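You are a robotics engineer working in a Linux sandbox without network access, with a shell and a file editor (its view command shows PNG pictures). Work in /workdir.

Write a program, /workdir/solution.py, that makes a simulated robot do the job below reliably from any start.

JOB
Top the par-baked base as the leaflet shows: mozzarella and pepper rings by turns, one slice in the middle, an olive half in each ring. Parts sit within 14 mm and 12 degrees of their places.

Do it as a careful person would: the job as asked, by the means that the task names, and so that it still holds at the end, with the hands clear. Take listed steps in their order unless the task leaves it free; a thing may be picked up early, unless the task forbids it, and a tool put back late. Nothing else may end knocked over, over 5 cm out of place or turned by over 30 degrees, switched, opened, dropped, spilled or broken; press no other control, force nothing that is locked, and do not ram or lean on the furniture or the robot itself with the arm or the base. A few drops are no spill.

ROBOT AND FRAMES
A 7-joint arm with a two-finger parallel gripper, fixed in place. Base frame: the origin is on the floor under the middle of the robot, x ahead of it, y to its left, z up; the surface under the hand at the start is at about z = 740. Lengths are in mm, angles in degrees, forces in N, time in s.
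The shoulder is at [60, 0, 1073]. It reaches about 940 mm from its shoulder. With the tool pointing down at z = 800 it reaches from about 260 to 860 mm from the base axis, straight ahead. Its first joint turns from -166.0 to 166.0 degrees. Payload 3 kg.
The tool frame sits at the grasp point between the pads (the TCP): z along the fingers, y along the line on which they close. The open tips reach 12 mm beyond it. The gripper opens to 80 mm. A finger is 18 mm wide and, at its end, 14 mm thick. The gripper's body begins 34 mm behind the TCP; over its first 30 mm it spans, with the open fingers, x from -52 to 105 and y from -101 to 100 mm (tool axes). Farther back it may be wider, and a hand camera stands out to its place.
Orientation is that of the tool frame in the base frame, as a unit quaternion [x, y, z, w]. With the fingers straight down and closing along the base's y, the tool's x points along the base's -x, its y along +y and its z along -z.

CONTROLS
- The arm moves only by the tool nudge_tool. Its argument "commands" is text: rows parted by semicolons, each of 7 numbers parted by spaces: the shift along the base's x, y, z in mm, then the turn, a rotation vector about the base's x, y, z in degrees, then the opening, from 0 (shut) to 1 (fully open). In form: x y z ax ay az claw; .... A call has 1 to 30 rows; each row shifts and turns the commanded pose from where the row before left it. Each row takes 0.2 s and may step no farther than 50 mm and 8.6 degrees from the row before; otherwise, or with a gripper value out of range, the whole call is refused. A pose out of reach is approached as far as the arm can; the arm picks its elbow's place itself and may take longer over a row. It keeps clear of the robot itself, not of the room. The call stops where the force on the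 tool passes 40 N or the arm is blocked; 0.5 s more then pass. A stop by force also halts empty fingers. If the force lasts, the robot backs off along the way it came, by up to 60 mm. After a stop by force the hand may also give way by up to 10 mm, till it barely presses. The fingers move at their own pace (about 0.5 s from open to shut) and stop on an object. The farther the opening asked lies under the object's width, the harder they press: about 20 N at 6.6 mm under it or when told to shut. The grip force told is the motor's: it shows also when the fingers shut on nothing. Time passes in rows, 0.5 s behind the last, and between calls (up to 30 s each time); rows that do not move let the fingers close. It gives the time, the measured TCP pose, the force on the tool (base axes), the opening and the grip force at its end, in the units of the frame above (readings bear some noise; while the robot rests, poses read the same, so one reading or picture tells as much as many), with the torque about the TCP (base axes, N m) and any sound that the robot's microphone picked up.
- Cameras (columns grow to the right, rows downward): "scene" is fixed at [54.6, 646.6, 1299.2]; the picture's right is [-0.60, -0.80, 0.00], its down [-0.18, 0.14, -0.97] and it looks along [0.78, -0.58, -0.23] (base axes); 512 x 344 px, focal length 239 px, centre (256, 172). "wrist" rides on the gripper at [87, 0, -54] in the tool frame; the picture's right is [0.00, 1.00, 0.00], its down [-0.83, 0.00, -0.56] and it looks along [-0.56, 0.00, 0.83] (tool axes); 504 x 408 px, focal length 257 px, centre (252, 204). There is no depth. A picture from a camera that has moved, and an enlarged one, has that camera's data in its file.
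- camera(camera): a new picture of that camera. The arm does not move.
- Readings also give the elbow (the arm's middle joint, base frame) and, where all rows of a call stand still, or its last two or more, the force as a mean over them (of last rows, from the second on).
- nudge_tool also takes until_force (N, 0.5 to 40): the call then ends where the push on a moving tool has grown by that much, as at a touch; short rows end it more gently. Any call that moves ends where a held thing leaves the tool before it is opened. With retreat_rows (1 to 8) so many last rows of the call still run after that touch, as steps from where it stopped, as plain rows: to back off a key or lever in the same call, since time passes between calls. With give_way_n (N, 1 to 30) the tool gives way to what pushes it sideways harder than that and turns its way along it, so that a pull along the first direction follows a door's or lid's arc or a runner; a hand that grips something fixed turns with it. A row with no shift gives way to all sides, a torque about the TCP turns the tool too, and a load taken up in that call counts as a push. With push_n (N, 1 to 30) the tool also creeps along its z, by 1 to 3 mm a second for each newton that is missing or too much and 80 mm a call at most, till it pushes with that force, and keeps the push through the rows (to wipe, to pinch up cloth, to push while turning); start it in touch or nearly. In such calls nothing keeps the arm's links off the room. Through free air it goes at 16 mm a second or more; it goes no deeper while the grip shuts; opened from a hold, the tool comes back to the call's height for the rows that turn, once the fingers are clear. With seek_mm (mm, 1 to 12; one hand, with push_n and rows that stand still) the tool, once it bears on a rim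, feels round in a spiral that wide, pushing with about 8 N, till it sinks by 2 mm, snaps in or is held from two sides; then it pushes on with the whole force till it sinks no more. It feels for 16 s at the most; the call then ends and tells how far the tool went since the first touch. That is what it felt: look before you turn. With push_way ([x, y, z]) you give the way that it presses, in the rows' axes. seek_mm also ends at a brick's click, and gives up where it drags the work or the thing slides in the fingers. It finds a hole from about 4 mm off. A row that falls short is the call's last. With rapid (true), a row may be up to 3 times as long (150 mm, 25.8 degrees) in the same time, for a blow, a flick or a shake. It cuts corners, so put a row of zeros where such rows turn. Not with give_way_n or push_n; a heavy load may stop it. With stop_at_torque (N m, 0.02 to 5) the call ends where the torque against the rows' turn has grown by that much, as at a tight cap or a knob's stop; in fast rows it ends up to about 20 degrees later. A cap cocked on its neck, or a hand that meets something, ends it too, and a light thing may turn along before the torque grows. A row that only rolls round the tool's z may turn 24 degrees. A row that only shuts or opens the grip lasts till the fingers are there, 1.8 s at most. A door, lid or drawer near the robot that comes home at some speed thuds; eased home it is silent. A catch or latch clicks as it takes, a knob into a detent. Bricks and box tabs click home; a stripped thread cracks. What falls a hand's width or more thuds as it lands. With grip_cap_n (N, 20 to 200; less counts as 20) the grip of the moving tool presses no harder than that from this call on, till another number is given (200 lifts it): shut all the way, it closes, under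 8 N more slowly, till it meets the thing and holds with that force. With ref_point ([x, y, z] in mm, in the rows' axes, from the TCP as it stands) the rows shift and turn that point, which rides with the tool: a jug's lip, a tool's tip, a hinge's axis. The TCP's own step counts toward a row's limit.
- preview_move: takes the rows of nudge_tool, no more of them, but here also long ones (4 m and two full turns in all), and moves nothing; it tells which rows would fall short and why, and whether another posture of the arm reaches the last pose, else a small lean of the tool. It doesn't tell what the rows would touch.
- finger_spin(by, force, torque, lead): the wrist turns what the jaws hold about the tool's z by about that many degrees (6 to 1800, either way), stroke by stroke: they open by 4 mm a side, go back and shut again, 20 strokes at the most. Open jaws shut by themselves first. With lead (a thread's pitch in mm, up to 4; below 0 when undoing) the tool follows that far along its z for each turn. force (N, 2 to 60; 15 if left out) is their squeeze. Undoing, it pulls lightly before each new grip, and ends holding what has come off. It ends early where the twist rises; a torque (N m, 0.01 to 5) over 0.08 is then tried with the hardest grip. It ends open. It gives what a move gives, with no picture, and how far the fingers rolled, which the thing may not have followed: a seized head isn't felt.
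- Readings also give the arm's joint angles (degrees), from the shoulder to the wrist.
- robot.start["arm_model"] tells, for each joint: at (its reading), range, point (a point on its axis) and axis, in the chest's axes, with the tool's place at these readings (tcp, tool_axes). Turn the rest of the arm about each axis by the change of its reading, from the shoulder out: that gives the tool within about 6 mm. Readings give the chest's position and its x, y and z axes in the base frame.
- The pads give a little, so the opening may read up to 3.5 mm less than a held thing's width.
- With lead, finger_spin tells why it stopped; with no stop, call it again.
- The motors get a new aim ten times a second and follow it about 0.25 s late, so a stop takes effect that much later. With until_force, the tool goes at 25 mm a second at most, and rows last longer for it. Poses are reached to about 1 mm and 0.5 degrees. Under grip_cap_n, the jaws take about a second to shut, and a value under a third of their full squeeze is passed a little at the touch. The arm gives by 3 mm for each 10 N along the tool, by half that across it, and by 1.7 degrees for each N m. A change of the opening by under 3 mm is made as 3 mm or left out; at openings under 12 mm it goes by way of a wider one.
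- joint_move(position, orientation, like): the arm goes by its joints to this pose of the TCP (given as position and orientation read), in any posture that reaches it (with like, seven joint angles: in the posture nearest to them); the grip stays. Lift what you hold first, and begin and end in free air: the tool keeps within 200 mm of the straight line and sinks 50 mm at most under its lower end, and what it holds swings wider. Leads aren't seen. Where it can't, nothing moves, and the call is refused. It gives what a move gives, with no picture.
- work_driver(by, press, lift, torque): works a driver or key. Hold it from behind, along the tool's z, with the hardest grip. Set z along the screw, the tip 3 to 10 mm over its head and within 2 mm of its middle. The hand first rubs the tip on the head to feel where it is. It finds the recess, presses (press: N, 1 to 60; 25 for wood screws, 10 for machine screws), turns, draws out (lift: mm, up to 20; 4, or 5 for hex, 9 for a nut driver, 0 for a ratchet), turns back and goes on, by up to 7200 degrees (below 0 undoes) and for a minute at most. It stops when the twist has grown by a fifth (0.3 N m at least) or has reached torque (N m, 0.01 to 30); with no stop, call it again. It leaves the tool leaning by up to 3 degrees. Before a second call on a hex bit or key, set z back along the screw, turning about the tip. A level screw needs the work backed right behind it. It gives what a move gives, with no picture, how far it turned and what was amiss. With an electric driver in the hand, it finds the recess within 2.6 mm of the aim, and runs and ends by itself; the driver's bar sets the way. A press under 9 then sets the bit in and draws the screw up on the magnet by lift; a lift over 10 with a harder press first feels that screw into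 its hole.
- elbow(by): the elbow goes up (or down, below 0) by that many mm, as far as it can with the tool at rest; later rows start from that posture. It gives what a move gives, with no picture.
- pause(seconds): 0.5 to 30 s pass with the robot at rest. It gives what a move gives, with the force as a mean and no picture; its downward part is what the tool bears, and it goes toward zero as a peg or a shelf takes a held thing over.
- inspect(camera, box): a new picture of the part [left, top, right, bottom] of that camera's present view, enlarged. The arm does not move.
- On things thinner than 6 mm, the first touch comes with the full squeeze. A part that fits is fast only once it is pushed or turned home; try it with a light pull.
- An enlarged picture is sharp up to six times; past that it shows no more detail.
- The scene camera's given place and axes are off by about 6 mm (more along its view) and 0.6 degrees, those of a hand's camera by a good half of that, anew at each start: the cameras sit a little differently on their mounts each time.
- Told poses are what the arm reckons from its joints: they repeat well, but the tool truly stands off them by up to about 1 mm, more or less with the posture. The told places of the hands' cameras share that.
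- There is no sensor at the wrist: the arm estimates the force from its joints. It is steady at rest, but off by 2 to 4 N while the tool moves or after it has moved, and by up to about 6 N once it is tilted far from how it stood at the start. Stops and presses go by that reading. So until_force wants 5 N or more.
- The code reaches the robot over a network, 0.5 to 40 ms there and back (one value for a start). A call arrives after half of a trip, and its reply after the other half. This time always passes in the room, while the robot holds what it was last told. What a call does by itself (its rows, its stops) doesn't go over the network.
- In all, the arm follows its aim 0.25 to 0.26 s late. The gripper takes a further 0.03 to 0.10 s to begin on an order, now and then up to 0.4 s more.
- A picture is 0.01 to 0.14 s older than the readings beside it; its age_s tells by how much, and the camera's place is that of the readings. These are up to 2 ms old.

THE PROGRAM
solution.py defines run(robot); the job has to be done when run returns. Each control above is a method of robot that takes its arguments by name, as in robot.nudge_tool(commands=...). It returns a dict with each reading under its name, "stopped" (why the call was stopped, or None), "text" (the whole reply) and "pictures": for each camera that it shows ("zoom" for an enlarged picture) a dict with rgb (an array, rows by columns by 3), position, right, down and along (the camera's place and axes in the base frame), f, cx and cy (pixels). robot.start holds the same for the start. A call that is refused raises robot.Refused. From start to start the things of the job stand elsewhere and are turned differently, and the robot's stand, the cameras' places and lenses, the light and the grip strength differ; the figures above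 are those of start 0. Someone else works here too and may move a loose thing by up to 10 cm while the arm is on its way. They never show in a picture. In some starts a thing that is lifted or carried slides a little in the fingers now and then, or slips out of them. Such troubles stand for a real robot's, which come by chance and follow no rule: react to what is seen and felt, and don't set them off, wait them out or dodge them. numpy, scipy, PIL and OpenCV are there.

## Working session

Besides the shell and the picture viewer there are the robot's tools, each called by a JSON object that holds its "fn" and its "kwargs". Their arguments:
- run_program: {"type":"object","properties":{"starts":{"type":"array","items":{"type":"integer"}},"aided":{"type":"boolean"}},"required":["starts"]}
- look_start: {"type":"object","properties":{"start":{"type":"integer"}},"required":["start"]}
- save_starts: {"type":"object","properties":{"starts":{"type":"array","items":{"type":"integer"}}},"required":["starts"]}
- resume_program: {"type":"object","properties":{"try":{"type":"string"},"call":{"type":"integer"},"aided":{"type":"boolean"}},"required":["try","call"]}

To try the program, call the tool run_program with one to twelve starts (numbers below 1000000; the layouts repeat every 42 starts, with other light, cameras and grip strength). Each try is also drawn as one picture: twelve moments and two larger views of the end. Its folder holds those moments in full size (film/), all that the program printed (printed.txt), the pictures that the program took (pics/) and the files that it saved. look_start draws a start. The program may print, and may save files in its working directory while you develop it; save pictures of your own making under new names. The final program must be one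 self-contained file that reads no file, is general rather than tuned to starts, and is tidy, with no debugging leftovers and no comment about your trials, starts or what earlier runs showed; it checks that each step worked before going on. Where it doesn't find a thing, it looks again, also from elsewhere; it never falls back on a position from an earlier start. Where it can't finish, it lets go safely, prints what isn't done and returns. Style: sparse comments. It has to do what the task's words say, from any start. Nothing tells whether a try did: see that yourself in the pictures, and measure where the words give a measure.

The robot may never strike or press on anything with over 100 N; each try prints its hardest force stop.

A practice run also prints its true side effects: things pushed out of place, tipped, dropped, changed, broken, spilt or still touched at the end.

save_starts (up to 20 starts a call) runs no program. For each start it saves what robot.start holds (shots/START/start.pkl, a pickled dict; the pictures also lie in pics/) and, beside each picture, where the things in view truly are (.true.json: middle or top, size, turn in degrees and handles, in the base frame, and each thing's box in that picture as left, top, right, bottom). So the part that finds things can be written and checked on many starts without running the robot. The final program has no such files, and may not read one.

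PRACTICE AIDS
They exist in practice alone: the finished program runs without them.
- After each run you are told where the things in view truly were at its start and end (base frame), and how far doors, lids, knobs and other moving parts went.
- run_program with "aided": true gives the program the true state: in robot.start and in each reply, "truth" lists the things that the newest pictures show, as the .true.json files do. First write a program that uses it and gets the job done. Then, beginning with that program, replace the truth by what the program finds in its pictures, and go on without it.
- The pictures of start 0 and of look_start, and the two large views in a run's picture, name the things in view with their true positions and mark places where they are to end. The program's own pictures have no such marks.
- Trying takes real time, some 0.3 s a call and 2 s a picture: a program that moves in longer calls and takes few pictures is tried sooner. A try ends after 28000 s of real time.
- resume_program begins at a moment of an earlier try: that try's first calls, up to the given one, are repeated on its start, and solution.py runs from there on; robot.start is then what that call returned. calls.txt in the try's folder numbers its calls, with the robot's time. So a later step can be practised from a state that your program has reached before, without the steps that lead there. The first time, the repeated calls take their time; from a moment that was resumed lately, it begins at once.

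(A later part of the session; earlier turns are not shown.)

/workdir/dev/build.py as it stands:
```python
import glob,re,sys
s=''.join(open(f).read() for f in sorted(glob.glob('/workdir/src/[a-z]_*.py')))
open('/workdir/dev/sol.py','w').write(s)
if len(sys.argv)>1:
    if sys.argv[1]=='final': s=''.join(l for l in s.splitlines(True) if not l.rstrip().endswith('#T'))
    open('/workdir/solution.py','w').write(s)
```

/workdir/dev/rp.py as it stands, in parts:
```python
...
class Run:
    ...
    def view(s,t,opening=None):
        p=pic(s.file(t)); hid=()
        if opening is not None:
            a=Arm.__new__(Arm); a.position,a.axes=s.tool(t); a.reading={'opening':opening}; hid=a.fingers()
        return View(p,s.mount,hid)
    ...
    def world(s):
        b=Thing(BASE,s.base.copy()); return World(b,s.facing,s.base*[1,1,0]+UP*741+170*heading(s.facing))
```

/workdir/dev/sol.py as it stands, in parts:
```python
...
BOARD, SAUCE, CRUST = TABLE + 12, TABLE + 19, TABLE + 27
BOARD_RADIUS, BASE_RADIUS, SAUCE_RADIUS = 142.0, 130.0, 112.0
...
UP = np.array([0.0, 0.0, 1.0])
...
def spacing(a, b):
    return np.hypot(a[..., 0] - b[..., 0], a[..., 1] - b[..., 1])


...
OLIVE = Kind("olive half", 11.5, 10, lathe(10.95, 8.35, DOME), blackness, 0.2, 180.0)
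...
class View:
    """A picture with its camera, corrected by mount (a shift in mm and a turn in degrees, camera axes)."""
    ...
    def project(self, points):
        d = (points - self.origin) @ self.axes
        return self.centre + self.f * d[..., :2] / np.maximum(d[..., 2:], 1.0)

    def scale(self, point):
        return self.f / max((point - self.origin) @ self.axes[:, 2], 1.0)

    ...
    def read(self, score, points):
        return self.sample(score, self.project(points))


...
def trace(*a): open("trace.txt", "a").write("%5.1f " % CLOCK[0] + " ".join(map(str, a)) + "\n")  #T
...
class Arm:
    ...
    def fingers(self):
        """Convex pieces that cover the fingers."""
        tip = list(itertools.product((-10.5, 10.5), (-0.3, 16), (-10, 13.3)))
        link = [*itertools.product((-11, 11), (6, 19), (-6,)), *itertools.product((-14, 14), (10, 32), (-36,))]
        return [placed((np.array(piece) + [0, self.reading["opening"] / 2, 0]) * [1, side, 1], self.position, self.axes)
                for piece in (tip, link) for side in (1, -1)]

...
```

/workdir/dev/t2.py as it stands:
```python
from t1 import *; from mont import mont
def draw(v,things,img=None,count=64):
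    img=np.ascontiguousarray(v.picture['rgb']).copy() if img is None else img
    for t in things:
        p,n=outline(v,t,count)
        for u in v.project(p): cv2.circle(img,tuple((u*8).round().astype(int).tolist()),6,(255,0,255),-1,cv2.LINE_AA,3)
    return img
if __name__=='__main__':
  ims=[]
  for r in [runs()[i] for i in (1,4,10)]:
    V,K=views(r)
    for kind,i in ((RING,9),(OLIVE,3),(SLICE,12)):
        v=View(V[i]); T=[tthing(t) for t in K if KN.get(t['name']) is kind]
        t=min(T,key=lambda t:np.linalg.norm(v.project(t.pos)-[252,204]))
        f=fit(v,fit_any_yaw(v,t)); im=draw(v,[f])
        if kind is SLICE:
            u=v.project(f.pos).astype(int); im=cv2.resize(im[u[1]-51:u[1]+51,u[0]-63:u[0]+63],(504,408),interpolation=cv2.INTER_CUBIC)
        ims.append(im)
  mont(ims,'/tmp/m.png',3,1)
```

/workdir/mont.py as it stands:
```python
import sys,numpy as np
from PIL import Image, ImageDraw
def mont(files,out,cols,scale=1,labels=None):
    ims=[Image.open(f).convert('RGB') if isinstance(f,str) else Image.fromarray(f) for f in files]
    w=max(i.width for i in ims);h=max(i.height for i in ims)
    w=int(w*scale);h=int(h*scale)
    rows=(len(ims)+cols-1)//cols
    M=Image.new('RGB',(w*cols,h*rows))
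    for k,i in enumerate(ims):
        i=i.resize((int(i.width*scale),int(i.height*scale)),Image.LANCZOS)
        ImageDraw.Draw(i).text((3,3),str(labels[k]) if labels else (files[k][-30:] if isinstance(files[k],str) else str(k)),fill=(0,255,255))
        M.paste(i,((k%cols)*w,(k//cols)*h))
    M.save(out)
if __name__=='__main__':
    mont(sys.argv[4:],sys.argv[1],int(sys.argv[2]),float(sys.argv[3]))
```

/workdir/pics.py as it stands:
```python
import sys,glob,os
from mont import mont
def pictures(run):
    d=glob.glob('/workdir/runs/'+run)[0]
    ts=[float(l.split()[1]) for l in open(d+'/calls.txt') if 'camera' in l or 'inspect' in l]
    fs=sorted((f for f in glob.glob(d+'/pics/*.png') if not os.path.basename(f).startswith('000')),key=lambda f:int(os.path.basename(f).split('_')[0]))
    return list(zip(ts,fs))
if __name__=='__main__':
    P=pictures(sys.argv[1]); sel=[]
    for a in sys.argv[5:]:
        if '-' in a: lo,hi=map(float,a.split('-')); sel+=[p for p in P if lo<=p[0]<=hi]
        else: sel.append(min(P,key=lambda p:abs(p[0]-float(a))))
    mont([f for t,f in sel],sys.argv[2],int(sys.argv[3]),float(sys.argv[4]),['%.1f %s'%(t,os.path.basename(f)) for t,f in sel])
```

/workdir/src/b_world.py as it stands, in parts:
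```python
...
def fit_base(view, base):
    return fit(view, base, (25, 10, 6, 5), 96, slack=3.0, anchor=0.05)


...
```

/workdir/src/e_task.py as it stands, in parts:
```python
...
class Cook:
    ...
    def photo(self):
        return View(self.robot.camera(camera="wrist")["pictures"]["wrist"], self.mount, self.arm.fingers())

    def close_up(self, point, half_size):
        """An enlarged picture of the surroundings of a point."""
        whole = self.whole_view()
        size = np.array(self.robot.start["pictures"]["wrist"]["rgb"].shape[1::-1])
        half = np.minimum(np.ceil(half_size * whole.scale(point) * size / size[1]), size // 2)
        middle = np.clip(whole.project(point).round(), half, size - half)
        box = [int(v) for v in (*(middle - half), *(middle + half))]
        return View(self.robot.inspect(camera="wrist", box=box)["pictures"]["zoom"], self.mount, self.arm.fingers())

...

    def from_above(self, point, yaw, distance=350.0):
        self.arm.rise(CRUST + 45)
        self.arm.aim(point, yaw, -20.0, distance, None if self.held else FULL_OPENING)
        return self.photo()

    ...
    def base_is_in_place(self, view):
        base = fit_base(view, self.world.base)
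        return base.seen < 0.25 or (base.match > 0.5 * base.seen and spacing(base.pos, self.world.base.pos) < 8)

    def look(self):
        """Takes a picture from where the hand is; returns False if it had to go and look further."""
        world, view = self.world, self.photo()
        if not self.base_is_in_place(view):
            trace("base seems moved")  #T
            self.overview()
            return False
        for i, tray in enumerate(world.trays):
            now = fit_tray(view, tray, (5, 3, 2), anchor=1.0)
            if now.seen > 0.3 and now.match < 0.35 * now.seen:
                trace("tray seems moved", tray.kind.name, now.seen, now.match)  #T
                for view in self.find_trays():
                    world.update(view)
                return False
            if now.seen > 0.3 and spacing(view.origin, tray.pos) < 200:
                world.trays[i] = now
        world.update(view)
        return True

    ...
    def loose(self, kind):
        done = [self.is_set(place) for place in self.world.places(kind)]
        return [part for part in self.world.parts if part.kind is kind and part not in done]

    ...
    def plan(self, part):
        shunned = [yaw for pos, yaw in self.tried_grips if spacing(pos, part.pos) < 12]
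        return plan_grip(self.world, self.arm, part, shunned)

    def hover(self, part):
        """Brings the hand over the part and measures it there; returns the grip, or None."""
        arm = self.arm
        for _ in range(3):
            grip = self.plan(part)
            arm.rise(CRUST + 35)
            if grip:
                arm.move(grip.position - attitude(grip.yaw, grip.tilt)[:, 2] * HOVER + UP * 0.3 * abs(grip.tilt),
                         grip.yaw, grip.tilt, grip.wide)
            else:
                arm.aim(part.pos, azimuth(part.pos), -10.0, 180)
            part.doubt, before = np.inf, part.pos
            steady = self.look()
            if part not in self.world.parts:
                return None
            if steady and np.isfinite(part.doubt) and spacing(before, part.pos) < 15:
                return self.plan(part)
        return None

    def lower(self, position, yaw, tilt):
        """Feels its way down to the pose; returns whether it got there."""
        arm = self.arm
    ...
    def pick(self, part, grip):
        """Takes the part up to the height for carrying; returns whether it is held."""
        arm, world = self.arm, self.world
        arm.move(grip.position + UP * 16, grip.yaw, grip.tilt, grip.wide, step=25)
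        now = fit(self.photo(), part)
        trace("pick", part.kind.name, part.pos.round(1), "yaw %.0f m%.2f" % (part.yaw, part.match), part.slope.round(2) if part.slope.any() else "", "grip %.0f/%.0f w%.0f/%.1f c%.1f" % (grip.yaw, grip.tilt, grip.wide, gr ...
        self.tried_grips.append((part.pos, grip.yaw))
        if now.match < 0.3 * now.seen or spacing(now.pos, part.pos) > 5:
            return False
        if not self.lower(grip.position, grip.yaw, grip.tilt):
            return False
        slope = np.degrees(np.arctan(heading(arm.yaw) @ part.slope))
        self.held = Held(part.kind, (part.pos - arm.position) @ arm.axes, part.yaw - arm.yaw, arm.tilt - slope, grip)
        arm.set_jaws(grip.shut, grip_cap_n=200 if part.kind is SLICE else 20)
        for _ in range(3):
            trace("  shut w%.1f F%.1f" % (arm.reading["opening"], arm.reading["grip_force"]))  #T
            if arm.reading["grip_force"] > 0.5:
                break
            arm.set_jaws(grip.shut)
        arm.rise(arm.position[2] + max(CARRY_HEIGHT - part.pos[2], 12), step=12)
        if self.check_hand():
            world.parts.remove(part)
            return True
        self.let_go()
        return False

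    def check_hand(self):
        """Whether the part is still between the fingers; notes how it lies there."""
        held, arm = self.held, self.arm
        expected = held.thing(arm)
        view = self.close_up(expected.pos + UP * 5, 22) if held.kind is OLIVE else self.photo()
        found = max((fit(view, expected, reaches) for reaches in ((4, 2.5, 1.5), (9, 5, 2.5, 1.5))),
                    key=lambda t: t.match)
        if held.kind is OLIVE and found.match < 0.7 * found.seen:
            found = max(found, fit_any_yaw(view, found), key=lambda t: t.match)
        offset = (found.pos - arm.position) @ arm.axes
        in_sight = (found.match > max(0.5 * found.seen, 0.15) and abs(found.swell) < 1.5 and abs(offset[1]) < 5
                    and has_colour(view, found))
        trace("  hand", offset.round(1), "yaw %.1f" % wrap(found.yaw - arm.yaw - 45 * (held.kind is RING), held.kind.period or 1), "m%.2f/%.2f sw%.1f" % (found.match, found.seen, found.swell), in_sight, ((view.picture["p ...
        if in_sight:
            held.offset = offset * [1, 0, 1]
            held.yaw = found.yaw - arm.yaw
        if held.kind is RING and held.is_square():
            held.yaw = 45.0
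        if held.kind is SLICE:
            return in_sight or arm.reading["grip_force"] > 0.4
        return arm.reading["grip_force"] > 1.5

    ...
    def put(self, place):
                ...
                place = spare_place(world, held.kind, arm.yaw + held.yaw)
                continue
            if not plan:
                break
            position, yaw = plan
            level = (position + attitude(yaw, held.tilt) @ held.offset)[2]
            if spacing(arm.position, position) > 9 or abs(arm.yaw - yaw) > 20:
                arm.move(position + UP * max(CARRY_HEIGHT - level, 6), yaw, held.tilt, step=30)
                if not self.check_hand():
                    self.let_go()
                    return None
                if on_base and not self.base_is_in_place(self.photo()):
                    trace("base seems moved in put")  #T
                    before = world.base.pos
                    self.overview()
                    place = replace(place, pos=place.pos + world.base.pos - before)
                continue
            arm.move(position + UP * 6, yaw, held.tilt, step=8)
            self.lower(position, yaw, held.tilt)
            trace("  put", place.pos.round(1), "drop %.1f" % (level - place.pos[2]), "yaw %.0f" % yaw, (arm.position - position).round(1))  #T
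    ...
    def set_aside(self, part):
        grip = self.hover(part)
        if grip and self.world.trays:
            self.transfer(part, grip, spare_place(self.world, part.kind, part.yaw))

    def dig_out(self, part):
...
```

{"fn": "run_program", "kwargs": {"starts": [1,5,18,41,27]}}

```text
start 1: the program ran to its end; ended at 336 s after 263 calls; force stops 0; side effects: none; picture: runs/022_start1/film.png
truly, at the start (base frame, mm): mozzarella slice middle [525.0, -298.0, 749.0], turned -90.0 degrees; mozzarella slice middle [611.0, -272.0, 749.0], turned 8.0 degrees; mozzarella slice middle [585.0, -359.0, 749.0], turned -36.0 degrees; mozzarella slice middle [672.0, -332.0, 749.0], turned 126.0 degrees; mozzarella slice middle [645.0, -419.0, 749.0], turned 153.0 degrees; green pepper ring middle [352.0, -759.0, 748.0], turned 138.0 degrees; green pepper ring middle [262.0, -836.0, 748.0], turned 75.0 degrees; green pepper ring middle [289.0, -703.0, 748.0], turned -136.0 degrees; green pepper ring middle [215.0, -751.0, 748.0], turned -30.0 degrees; black olive half middle [227.0, -654.0, 749.0], turned 131.0 degrees; black olive half middle [176.0, -702.0, 749.0], turned 121.0 degrees; black olive half middle [213.0, -597.0, 749.0], turned -85.0 degrees; black olive half middle [147.0, -671.0, 749.0], turned 118.0 degrees
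truly, at the end (base frame, mm): mozzarella slice middle [416.0, -519.0, 764.0], turned -104.0 degrees; mozzarella slice middle [417.0, -594.0, 764.0], turned -53.0 degrees; mozzarella slice middle [493.0, -520.0, 764.0], turned -43.0 degrees; mozzarella slice middle [341.0, -519.0, 764.0], turned 118.0 degrees; mozzarella slice middle [418.0, -442.0, 764.0], turned 94.0 degrees; green pepper ring middle [364.0, -573.0, 763.0], turned 45.0 degrees; green pepper ring middle [471.0, -571.0, 763.0], turned 45.0 degrees; green pepper ring middle [365.0, -466.0, 763.0], turned -135.0 degrees; green pepper ring middle [471.0, -466.0, 763.0], turned 45.0 degrees; black olive half middle [470.0, -467.0, 764.0], turned -134.0 degrees; black olive half middle [472.0, -572.0, 764.0], turned -134.0 degrees; black olive half middle [365.0, -573.0, 764.0], turned -135.0 degrees; black olive half middle [365.0, -466.0, 764.0], turned -136.0 degrees; par-baked base middle [419.0, -518.0, 759.0], turned -135.0 degrees; round serving board middle [419.0, -518.0, 746.0], turned -135.0 degrees; black tray middle [613.0, -330.0, 745.0], turned -135.0 degrees

start 5: the program ran to its end; ended at 332 s after 254 calls; force stops 0; side effects: none; picture: runs/022_start5/film.png
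truly, at the start (base frame, mm): mozzarella slice middle [178.0, 706.0, 749.0], turned 2.0 degrees; mozzarella slice middle [148.0, 792.0, 749.0], turned 100.0 degrees; mozzarella slice middle [236.0, 769.0, 749.0], turned 56.0 degrees; mozzarella slice middle [207.0, 854.0, 749.0], turned -142.0 degrees; mozzarella slice middle [294.0, 831.0, 749.0], turned -115.0 degrees; green pepper ring middle [633.0, 531.0, 748.0], turned -112.0 degrees; green pepper ring middle [699.0, 454.0, 748.0], turned 136.0 degrees; green pepper ring middle [586.0, 455.0, 748.0], turned 70.0 degrees; green pepper ring middle [642.0, 398.0, 748.0], turned 61.0 degrees; black olive half middle [544.0, 408.0, 749.0], turned -138.0 degrees; black olive half middle [593.0, 358.0, 749.0], turned -147.0 degrees; black olive half middle [516.0, 355.0, 749.0], turned 59.0 degrees; black olive half middle [563.0, 328.0, 749.0], turned -150.0 degrees; par-baked base middle [412.0, 595.0, 759.0], turned -45.0 degrees; round serving board middle [412.0, 595.0, 746.0], turned -45.0 degrees
truly, at the end (base frame, mm): mozzarella slice middle [487.0, 596.0, 764.0], turned -73.0 degrees; mozzarella slice middle [412.0, 595.0, 764.0], turned 85.0 degrees; mozzarella slice middle [411.0, 517.0, 764.0], turned 41.0 degrees; mozzarella slice middle [336.0, 597.0, 764.0], turned 105.0 degrees; mozzarella slice middle [412.0, 672.0, 764.0], turned -115.0 degrees; green pepper ring middle [465.0, 541.0, 763.0], turned -45.0 degrees; green pepper ring middle [465.0, 649.0, 763.0], turned 135.0 degrees; green pepper ring middle [357.0, 650.0, 763.0], turned 45.0 degrees; green pepper ring middle [357.0, 541.0, 763.0], turned 134.0 degrees; black olive half middle [358.0, 649.0, 764.0], turned -45.0 degrees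; black olive half middle [467.0, 649.0, 764.0], turned -43.0 degrees; black olive half middle [467.0, 541.0, 764.0], turned 137.0 degrees; black olive half middle [357.0, 541.0, 764.0], turned -45.0 degrees; par-baked base middle [412.0, 595.0, 759.0], turned -45.0 degrees; round serving board middle [412.0, 595.0, 746.0], turned -45.0 degrees; white tray middle [610.0, 423.0, 745.0], turned -46.0 degrees

start 18: the program ran to its end; ended at 364 s after 297 calls; force stops 0; side effects: none; picture: runs/022_start18/film.png
truly, at the start (base frame, mm): mozzarella slice middle [574.0, 221.0, 749.0], turned -41.0 degrees; mozzarella slice middle [610.0, 304.0, 749.0], turned 57.0 degrees; mozzarella slice middle [658.0, 227.0, 749.0], turned 13.0 degrees; mozzarella slice middle [696.0, 310.0, 749.0], turned 175.0 degrees; mozzarella slice middle [743.0, 233.0, 749.0], turned -158.0 degrees; green pepper ring middle [765.0, -253.0, 748.0], turned -137.0 degrees; green pepper ring middle [784.0, -340.0, 748.0], turned -134.0 degrees; green pepper ring middle [673.0, -254.0, 748.0], turned 32.0 degrees; green pepper ring middle [681.0, -334.0, 748.0], turned 23.0 degrees; black tray middle [656.0, 267.0, 745.0], turned -86.0 degrees
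truly, at the end (base frame, mm): mozzarella slice middle [715.0, -75.0, 764.0], turned -101.0 degrees; mozzarella slice middle [716.0, 32.0, 764.0], turned 34.0 degrees; mozzarella slice middle [663.0, -21.0, 764.0], turned -12.0 degrees; mozzarella slice middle [609.0, -76.0, 764.0], turned 155.0 degrees; mozzarella slice middle [609.0, 33.0, 764.0], turned 135.0 degrees; green pepper ring middle [664.0, 55.0, 763.0], turned -89.0 degrees; green pepper ring middle [664.0, -96.0, 763.0], turned -91.0 degrees; green pepper ring middle [588.0, -20.0, 763.0], turned 90.0 degrees; green pepper ring middle [739.0, -21.0, 763.0], turned 91.0 degrees; black olive half middle [664.0, 55.0, 764.0], turned -89.0 degrees; black olive half middle [739.0, -21.0, 764.0], turned 93.0 degrees; black olive half middle [663.0, -96.0, 764.0], turned 87.0 degrees; black olive half middle [588.0, -20.0, 764.0], turned -88.0 degrees; par-baked base middle [662.0, -20.0, 759.0], turned -90.0 degrees; round serving board middle [662.0, -20.0, 746.0], turned -90.0 degrees; black tray middle [656.0, 267.0, 745.0], turned -86.0 degrees

start 41: the program ran to its end; ended at 344 s after 260 calls; force stops 0; side effects: none; picture: runs/022_start41/film.png
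truly, at the start (base frame, mm): mozzarella slice middle [194.0, 691.0, 749.0], turned 4.0 degrees; mozzarella slice middle [162.0, 775.0, 749.0], turned 102.0 degrees; mozzarella slice middle [250.0, 755.0, 749.0], turned 58.0 degrees; mozzarella slice middle [219.0, 840.0, 749.0], turned -140.0 degrees; mozzarella slice middle [307.0, 819.0, 749.0], turned -113.0 degrees; green pepper ring middle [637.0, 499.0, 748.0], turned 92.0 degrees; green pepper ring middle [696.0, 445.0, 748.0], turned 139.0 degrees; green pepper ring middle [583.0, 440.0, 748.0], turned 73.0 degrees; green pepper ring middle [642.0, 386.0, 748.0], turned 65.0 degrees; black olive half middle [544.0, 390.0, 749.0], turned -134.0 degrees; black olive half middle [596.0, 343.0, 749.0], turned -144.0 degrees; black olive half middle [543.0, 318.0, 749.0], turned -49.0 degrees; black olive half middle [566.0, 287.0, 749.0], turned 38.0 degrees; par-baked base middle [412.0, 595.0, 759.0], turned -45.0 degrees; round serving board middle [412.0, 595.0, 746.0], turned -45.0 degrees; black tray middle [220.0, 781.0, 745.0], turned -41.0 degrees
truly, at the end (base frame, mm): mozzarella slice middle [487.0, 594.0, 764.0], turned -73.0 degrees; mozzarella slice middle [411.0, 595.0, 764.0], turned 85.0 degrees; mozzarella slice middle [409.0, 519.0, 764.0], turned 41.0 degrees; mozzarella slice middle [336.0, 598.0, 764.0], turned 128.0 degrees; mozzarella slice middle [413.0, 671.0, 764.0], turned -122.0 degrees; green pepper ring middle [359.0, 652.0, 763.0], turned 133.0 degrees; green pepper ring middle [356.0, 543.0, 763.0], turned 134.0 degrees; green pepper ring middle [463.0, 540.0, 763.0], turned 134.0 degrees; green pepper ring middle [467.0, 648.0, 763.0], turned 44.0 degrees; black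 olive half middle [360.0, 651.0, 764.0], turned -45.0 degrees; black olive half middle [469.0, 647.0, 764.0], turned -46.0 degrees; black olive half middle [464.0, 540.0, 764.0], turned -46.0 degrees; black olive half middle [357.0, 543.0, 764.0], turned 132.0 degrees; par-baked base middle [412.0, 595.0, 759.0], turned -45.0 degrees; round serving board middle [412.0, 595.0, 746.0], turned -45.0 degrees; white tray middle [609.0, 409.0, 745.0], turned -42.0 degrees

start 27: the program ran to its end; ended at 342 s after 266 calls; force stops 0; side effects: none; picture: runs/022_start27/film.png
truly, at the start (base frame, mm): mozzarella slice middle [574.0, 156.0, 749.0], turned -45.0 degrees; mozzarella slice middle [616.0, 236.0, 749.0], turned 53.0 degrees; mozzarella slice middle [659.0, 156.0, 749.0], turned 9.0 degrees; mozzarella slice middle [702.0, 235.0, 749.0], turned 171.0 degrees; mozzarella slice middle [744.0, 155.0, 749.0], turned -162.0 degrees; green pepper ring middle [752.0, -300.0, 748.0], turned 44.0 degrees; green pepper ring middle [752.0, -380.0, 748.0], turned 92.0 degrees; green pepper ring middle [672.0, -300.0, 748.0], turned 26.0 degrees; green pepper ring middle [672.0, -380.0, 748.0], turned 17.0 degrees; black olive half middle [604.0, -284.0, 749.0], turned 102.0 degrees; black olive half middle [609.0, -375.0, 749.0], turned 168.0 degrees; black olive half middle [567.0, -305.0, 749.0], turned 167.0 degrees; black olive half middle [546.0, -419.0, 749.0], turned 144.0 degrees; white tray middle [667.0, -340.0, 745.0], turned -90.0 degrees
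truly, at the end (base frame, mm): mozzarella slice middle [662.0, -70.0, 764.0], turned -61.0 degrees; mozzarella slice middle [717.0, -16.0, 764.0], turned 36.0 degrees; mozzarella slice middle [716.0, -124.0, 764.0], turned -43.0 degrees; mozzarella slice middle [608.0, -124.0, 764.0], turned 156.0 degrees; mozzarella slice middle [609.0, -16.0, 764.0], turned 146.0 degrees; green pepper ring middle [663.0, 7.0, 763.0], turned 0.0 degrees; green pepper ring middle [664.0, -146.0, 763.0], turned 90.0 degrees; green pepper ring middle [739.0, -70.0, 763.0], turned 90.0 degrees; green pepper ring middle [587.0, -70.0, 763.0], turned 0.0 degrees; black olive half middle [587.0, -69.0, 764.0], turned 90.0 degrees; black olive half middle [663.0, 7.0, 764.0], turned -90.0 degrees; black olive half middle [739.0, -70.0, 764.0], turned -87.0 degrees; black olive half middle [663.0, -146.0, 764.0], turned 91.0 degrees; par-baked base middle [662.0, -70.0, 759.0], turned -90.0 degrees; round serving board middle [662.0, -70.0, 746.0], turned -90.0 degrees; black tray middle [659.0, 196.0, 745.0], turned -90.0 degrees
```

```bash
cd /workdir/runs; cat > ../odd.sh <<'E'
#!/bin/bash
# prints the unusual lines of the traces
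for d in /workdir/runs/$1*; do echo "== $(basename $d) $(head -1 $d/trace.txt | cut -c7-) picks $(grep -c pick $d/trace.txt) $(cat $d/printed.txt | tr '\n' ' ')"; grep -E "push|STOP|False|LOST|seems|search|MOVED|put .* 744" $d/trace.txt | cut -c1-${2:-150}; done
E
chmod +x ../odd.sh; ../odd.sh 022; sed -n 2,22p 022_start18/trace.txt | cut -c1-150; grep -h -B1 -A1 "shut w4[0-9.]* F0\.[0-5]" 022*/trace.txt | grep -E "shut|hand" | cut -c1-120 | head -40
```

```text
== 022_start1 mount [ 0.3  4.6  6.2 -0.1  0.2 -0.1] base [ 418.2 -519.   759. ] facing -45.0 [5, 4, 4] 2 picks 13 
100.6    STOP stopped in row 1: the held thing left the tool; the commanded pose is now the measured one [ 644.2 -420.3  766.2] [ 644.2 -420.2  794.7]
171.5 push pepper ring [ 261.3 -838.   744. ] (array([ 259.1, -833.3,  762.7]), array([ 268.5, -798.5,  762.7]), '115/-25')
213.0 push pepper ring [ 351.8 -759.8  744. ] (array([ 351.6, -755.6,  762.3]), array([ 316.8, -746.2,  762.3]), '92/-20')
== 022_start18 mount [ 3.  -2.4  4.3 -0.2  0.3  0.3] base [662.4 -21.5 759. ] facing -0.1 [5, 4, 5] 2 picks 14 
194.6 push pepper ring [ 784.2 -341.5  744. ] (array([ 783.1, -341.5,  760.2]), array([ 751.9, -323.5,  760.2]), '1/5')
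262.6   put [ 600.1 -282.7  744. ] drop 2.5 yaw 93 [ 0.1 -0.1  0.3]
309.4 push olive half [ 545.  -234.5  744. ] (array([ 524.7, -222.7,  764.6]), array([ 547.2, -235.7,  764.6]), '-30/0')
324.1 push olive half [ 551.4 -238.5  744. ] (array([ 531. , -226.7,  764.6]), array([ 553.6, -239.7,  764.6]), '-30/0')
== 022_start27 mount [ 0.9 -1.5 -5.8  0.1 -0.2  0.5] base [662.6 -69.3 759. ] facing 0.0 [5, 4, 4] 2 picks 13 
283.6 push olive half [ 546.8 -420.2  744. ] (array([ 530.2, -436.8,  764.6]), array([ 548.6, -418.4,  764.6]), '45/0')
301.9 push olive half [ 559.4 -405.9  744. ] (array([ 542.8, -422.5,  764.6]), array([ 561.2, -404.1,  764.6]), '45/0')
== 022_start41 mount [-0.2 -1.9  0.3  0.1 -0.2  0. ] base [411.2 596.4 759. ] facing 43.4 [5, 4, 4] 2 picks 13 
287.9 base seems moved
293.8 base seems moved
299.8 base seems moved
302.3 push olive half [542.3 319.4 744. ] (array([525.7, 302.8, 764.6]), array([544.1, 321.1, 764.6]), '45/0')
== 022_start5 mount [ 0.9 -0.9  2.1  0.1  0.3 -0.1] base [411.9 596.4 759. ] facing 44.8 [5, 4, 4] 2 picks 13 
164.3 base seems moved
210.1 push pepper ring [632.9 531.4 744. ] (array([632.9, 531.4, 759.3]), array([642.2, 496.6, 759.3]), '27/0')
 37.9 pick mozzarella slice [738.3 290.5 744. ] yaw -0 m1.00  grip 45/0 w57/43.0 c0.0 now [-0.5 -0.1] 1.00/1.00
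 41.8   shut w41.8 F1.4
 43.4   hand [-0.7 -2.2 14.4] yaw -0.0 m0.44/0.59 sw0.0 True [ 87.   -1.3 -53.7] w41.8 F1.0
 47.0   hand [-1.5 -1.4 14.4] yaw -0.0 m0.42/0.58 sw0.0 True [ 86.5  -1.3 -53.9] w41.8 F1.2
 49.5   put [608.6 -75.2 759. ] drop 2.5 yaw 30 [ 0.  -0.4 -0.3]
 52.9   -> [ 0.1 -2.   0. ] yaw -0.0 m1.00
 58.4 pick mozzarella slice [574.1 219.3 744. ] yaw 0 m1.00  grip 38/0 w57/43.0 c0.0 now [-0.1  0.3] 0.98/1.00
 61.5   shut w42.8 F0.8
 63.1   hand [-0.1 -1.  14.5] yaw 0.4 m0.48/0.61 sw-0.3 True [ 86.9  -1.2 -54.1] w42.8 F0.1
 66.3   hand [-1.7 -0.7 14.5] yaw 0.4 m0.55/0.61 sw-0.3 True [ 85.3  -0.7 -54.3] w42.8 F1.0
 68.8   put [716.  -75.4 759. ] drop 2.5 yaw -23 [-0.  -0.6  0.6]
 72.2   -> [-0.6 -1.5  0. ] yaw -0.0 m0.92
 78.1 pick mozzarella slice [658.9 225.6 744. ] yaw 0 m0.95  grip 38/0 w57/43.0 c0.0 now [-0.4  0.1] 0.89/1.00
 81.0   shut w42.8 F0.1
 81.9   shut w42.8 F0.9
 83.4   hand [ 3.8 -2.2 14.4] yaw 0.4 m0.44/0.64 sw0.1 True [ 86.7  -1.4 -53.7] w42.8 F0.4
 86.0   hand [ 3.3 -1.5 14.4] yaw 0.4 m0.48/0.62 sw-0.0 True [ 86.5  -1.4 -54. ] w42.8 F0.6
 88.4   put [662.4 -21.5 759. ] drop 2.5 yaw 22 [0.1 0.3 0.8]
 91.6   -> [ 0.9 -0.6  0. ] yaw 0.0 m0.97
 97.2 pick mozzarella slice [743.7 231.3 744. ] yaw 0 m0.91  grip 38/0 w57/43.0 c0.0 now [-0.6  0.3] 0.91/1.00
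100.1   shut w41.8 F1.5
 81.0   shut w42.8 F0.1
 81.9   shut w42.8 F0.9
119.1   shut w42.8 F0.5
120.0   shut w42.8 F0.5
120.9   shut w42.8 F1.1
127.5   shut w43.3 F0.0
128.9   shut w43.2 F0.8
```

```bash
cd /workdir/dev; cat > t15.py <<'E'
from rp import *
from t2 import draw
from mont import mont
ims=[]
for n,t in (('022_start41',287.9),('022_start41',293.8),('022_start5',164.3)):
    R=Run(n); w=R.world(); v=R.view(t,30); b=fit_base(v,w.base); print(b.match,b.seen,spacing(b.pos,R.base),spacing(v.origin,R.base),v.origin[2]-759)
    ims.append(draw(v,[w.base],count=96))
mont(ims,'/tmp/m.png',3,.9)
E
python3 t15.py; grep -A8 "push olive" ../runs/022_start27/trace.txt | cut -c1-150 | head -12;  sed -n '/287.9/,$p' ../runs/022_start41/trace.txt | cut -c1-150 | head -20
```

```text
0.2604166666666667 0.3229166666666667 9.304105861138641 358.74322669304655 118.87792000000002
0.2604166666666667 0.3229166666666667 9.10499822684697 359.0462696320852 119.88236000000006
0.2604166666666667 0.3541666666666667 8.696450081642826 377.55475132118914 117.65800999999999
283.6 push olive half [ 546.8 -420.2  744. ] (array([ 530.2, -436.8,  764.6]), array([ 548.6, -418.4,  764.6]), '45/0')
301.9 push olive half [ 559.4 -405.9  744. ] (array([ 542.8, -422.5,  764.6]), array([ 561.2, -404.1,  764.6]), '45/0')
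321.4 pick olive half [ 568.1 -397.5  744. ] yaw -215 m1.00  grip -35/0 w28/13.8 c0.3 now [-0.1  0. ] 1.00/1.00
324.5   shut w16.4 F6.7
326.1   hand [-0.4  1.1 14.3] yaw 0.4 m0.53/0.53 sw0.2 True [ 86.5   1.3 -54.1] w16.4 F6.7
328.9   hand [ 0.3  0.2 14.3] yaw -0.3 m0.47/0.52 sw0.3 True [ 87.5   0.4 -53.9] w16.4 F6.5
331.2   put [ 663.5 -144.9  759. ] drop 10.0 yaw -90 [-0.3  0.5 -0.1]
334.6   -> [0.1 0.2 0. ] yaw -0.9 m0.83
339.1 overview [662.4 -69.3 759. ] m1.00 
287.9 base seems moved
290.4 overview [410.9 596.4 759. ] m1.00 
293.8 base seems moved
296.1 overview [411.  596.5 759. ] m1.00 
299.8 base seems moved
302.3 overview [411.1 596.5 759. ] m1.00 
302.3 push olive half [542.3 319.4 744. ] (array([525.7, 302.8, 764.6]), array([544.1, 321.1, 764.6]), '45/0')
322.9 pick olive half [552.8 330.6 744. ] yaw -49 m1.00  grip 131/0 w28/13.8 c0.2 now [0.  0.1] 1.00/1.00
326.0   shut w15.9 F12.3
327.5   hand [-1.1 -0.7 13.7] yaw 1.6 m0.48/0.48 sw0.2 True [ 85.8  -0.6 -53.8] w15.9 F12.4
329.9   hand [-0.9 -0.3 13.7] yaw -0.4 m0.50/0.50 sw0.1 True [ 85.9  -0.2 -53.7] w15.9 F12.1
332.2   put [462.9 541.2 759. ] drop 10.0 yaw 134 [-0.2 -0.5  0.1]
335.9   -> [ 0.3 -0.3  0. ] yaw 1.3 m1.00
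340.5 overview [410.9 596.4 759. ] m1.00 
```

View /tmp/m.png

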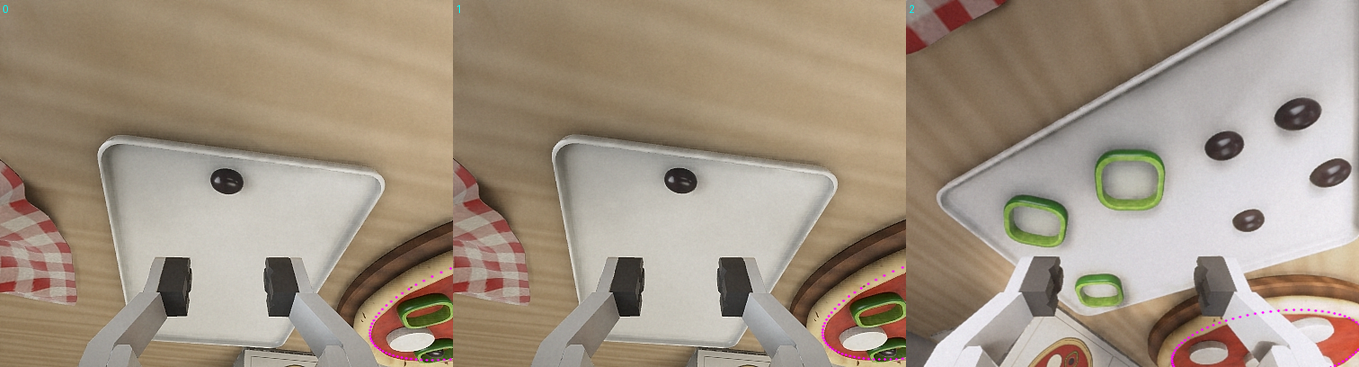

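```bash
cd /workdir; python3 pics.py 022_start27 /tmp/m.png 4 0.7 283-322; grep -c . runs/022_start27/calls.txt
```

```text
266
```

View /tmp/m.png

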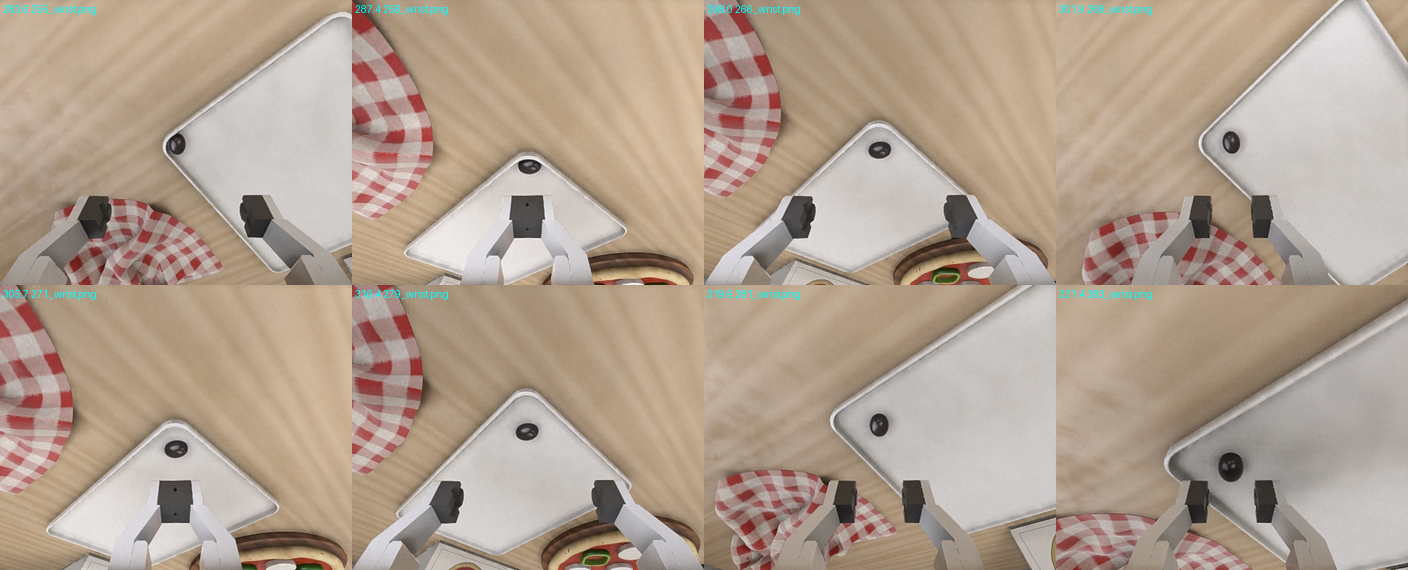

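```bash
cd /workdir/src; python3 - <<'E'
s=open('e_task.py').read()
s=s.replace('''        base = fit_base(view, self.world.base)
        return base.seen < 0.25 or (base.match > 0.5 * base.seen and spacing(base.pos, self.world.base.pos) < 8)
''','''        before = self.world.base
        if spacing(view.origin, before.pos) > view.origin[2] - SAUCE + BASE_RADIUS:
            return True
        now = fit_base(view, before)
        return now.seen < 0.25 or (now.match > 0.5 * now.seen and spacing(now.pos, before.pos) < 8)
''')
a=s.index('    def close_up('); b=s.index('    def from_above(')
s=s[:a]+'''    def close_up(self, whole, point, half_size):
        """An enlarged picture of the surroundings of a point in the present view."""
        size = np.array(whole.picture["rgb"].shape[1::-1])
        half = np.minimum(np.ceil(half_size * whole.scale(point) * size / size[1]), size // 2)
        middle = np.clip(whole.project(point).round(), half, size - half)
        box = [int(v) for v in (*(middle - half), *(middle + half))]
        return View(self.robot.inspect(camera="wrist", box=box)["pictures"]["zoom"], self.mount, self.arm.fingers())

'''+s[b:]
s=s.replace("    def check_hand(self):","    def check_hand(self, view):")
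s=s.replace('''        view = self.close_up(expected.pos + UP * 5, 22) if held.kind is OLIVE else self.photo()
''','''        if held.kind is OLIVE:
            view = self.close_up(view, expected.pos + UP * 5, 22)
''')
s=s.replace('''        if self.check_hand():
''','''        if self.check_hand(self.photo()):
''')
s=s.replace('''                if not self.check_hand():
''','''                view = self.photo()
                if not self.check_hand(view):
''')
s=s.replace("not self.base_is_in_place(self.photo()):","not self.base_is_in_place(view):")
s=s.replace(''', ((view.picture["position"] - arm.position) @ arm.axes).round(1), "w%''',''', "w%''')
s=s.replace('''        """Brings the hand over the part and measures it there; returns the grip, or None."""''','''        """Brings the hand over the part and measures it there; returns whether it was seen."""''')
s=s.replace('''            if part not in self.world.parts:
                return None
            if steady and np.isfinite(part.doubt) and spacing(before, part.pos) < 15:
                return self.plan(part)
        return None
''','''            if part not in self.world.parts:
                return False
            if steady and np.isfinite(part.doubt) and spacing(before, part.pos) < 15:
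                return True
        trace("hover failed", part.kind.name, part.pos.round(1), part.match)  #T
        self.world.parts.remove(part)
        return False
''')
s=s.replace('''        grip = self.hover(part)
        if grip and self.world.trays:''','''        grip = self.hover(part) and self.plan(part)
        if grip and self.world.trays:''')
s=s.replace('''        grip = self.hover(part)
        if part not in self.loose(kind):
            return
''','''        if not self.hover(part) or part not in self.loose(kind):
            return
        grip = self.plan(part)
''')
open('e_task.py','w').write(s)
E
sed -i 's/push|STOP/push|failed|STOP/' ../odd.sh; cd ../dev; python3 build.py dev
```

```text
(no output)
```

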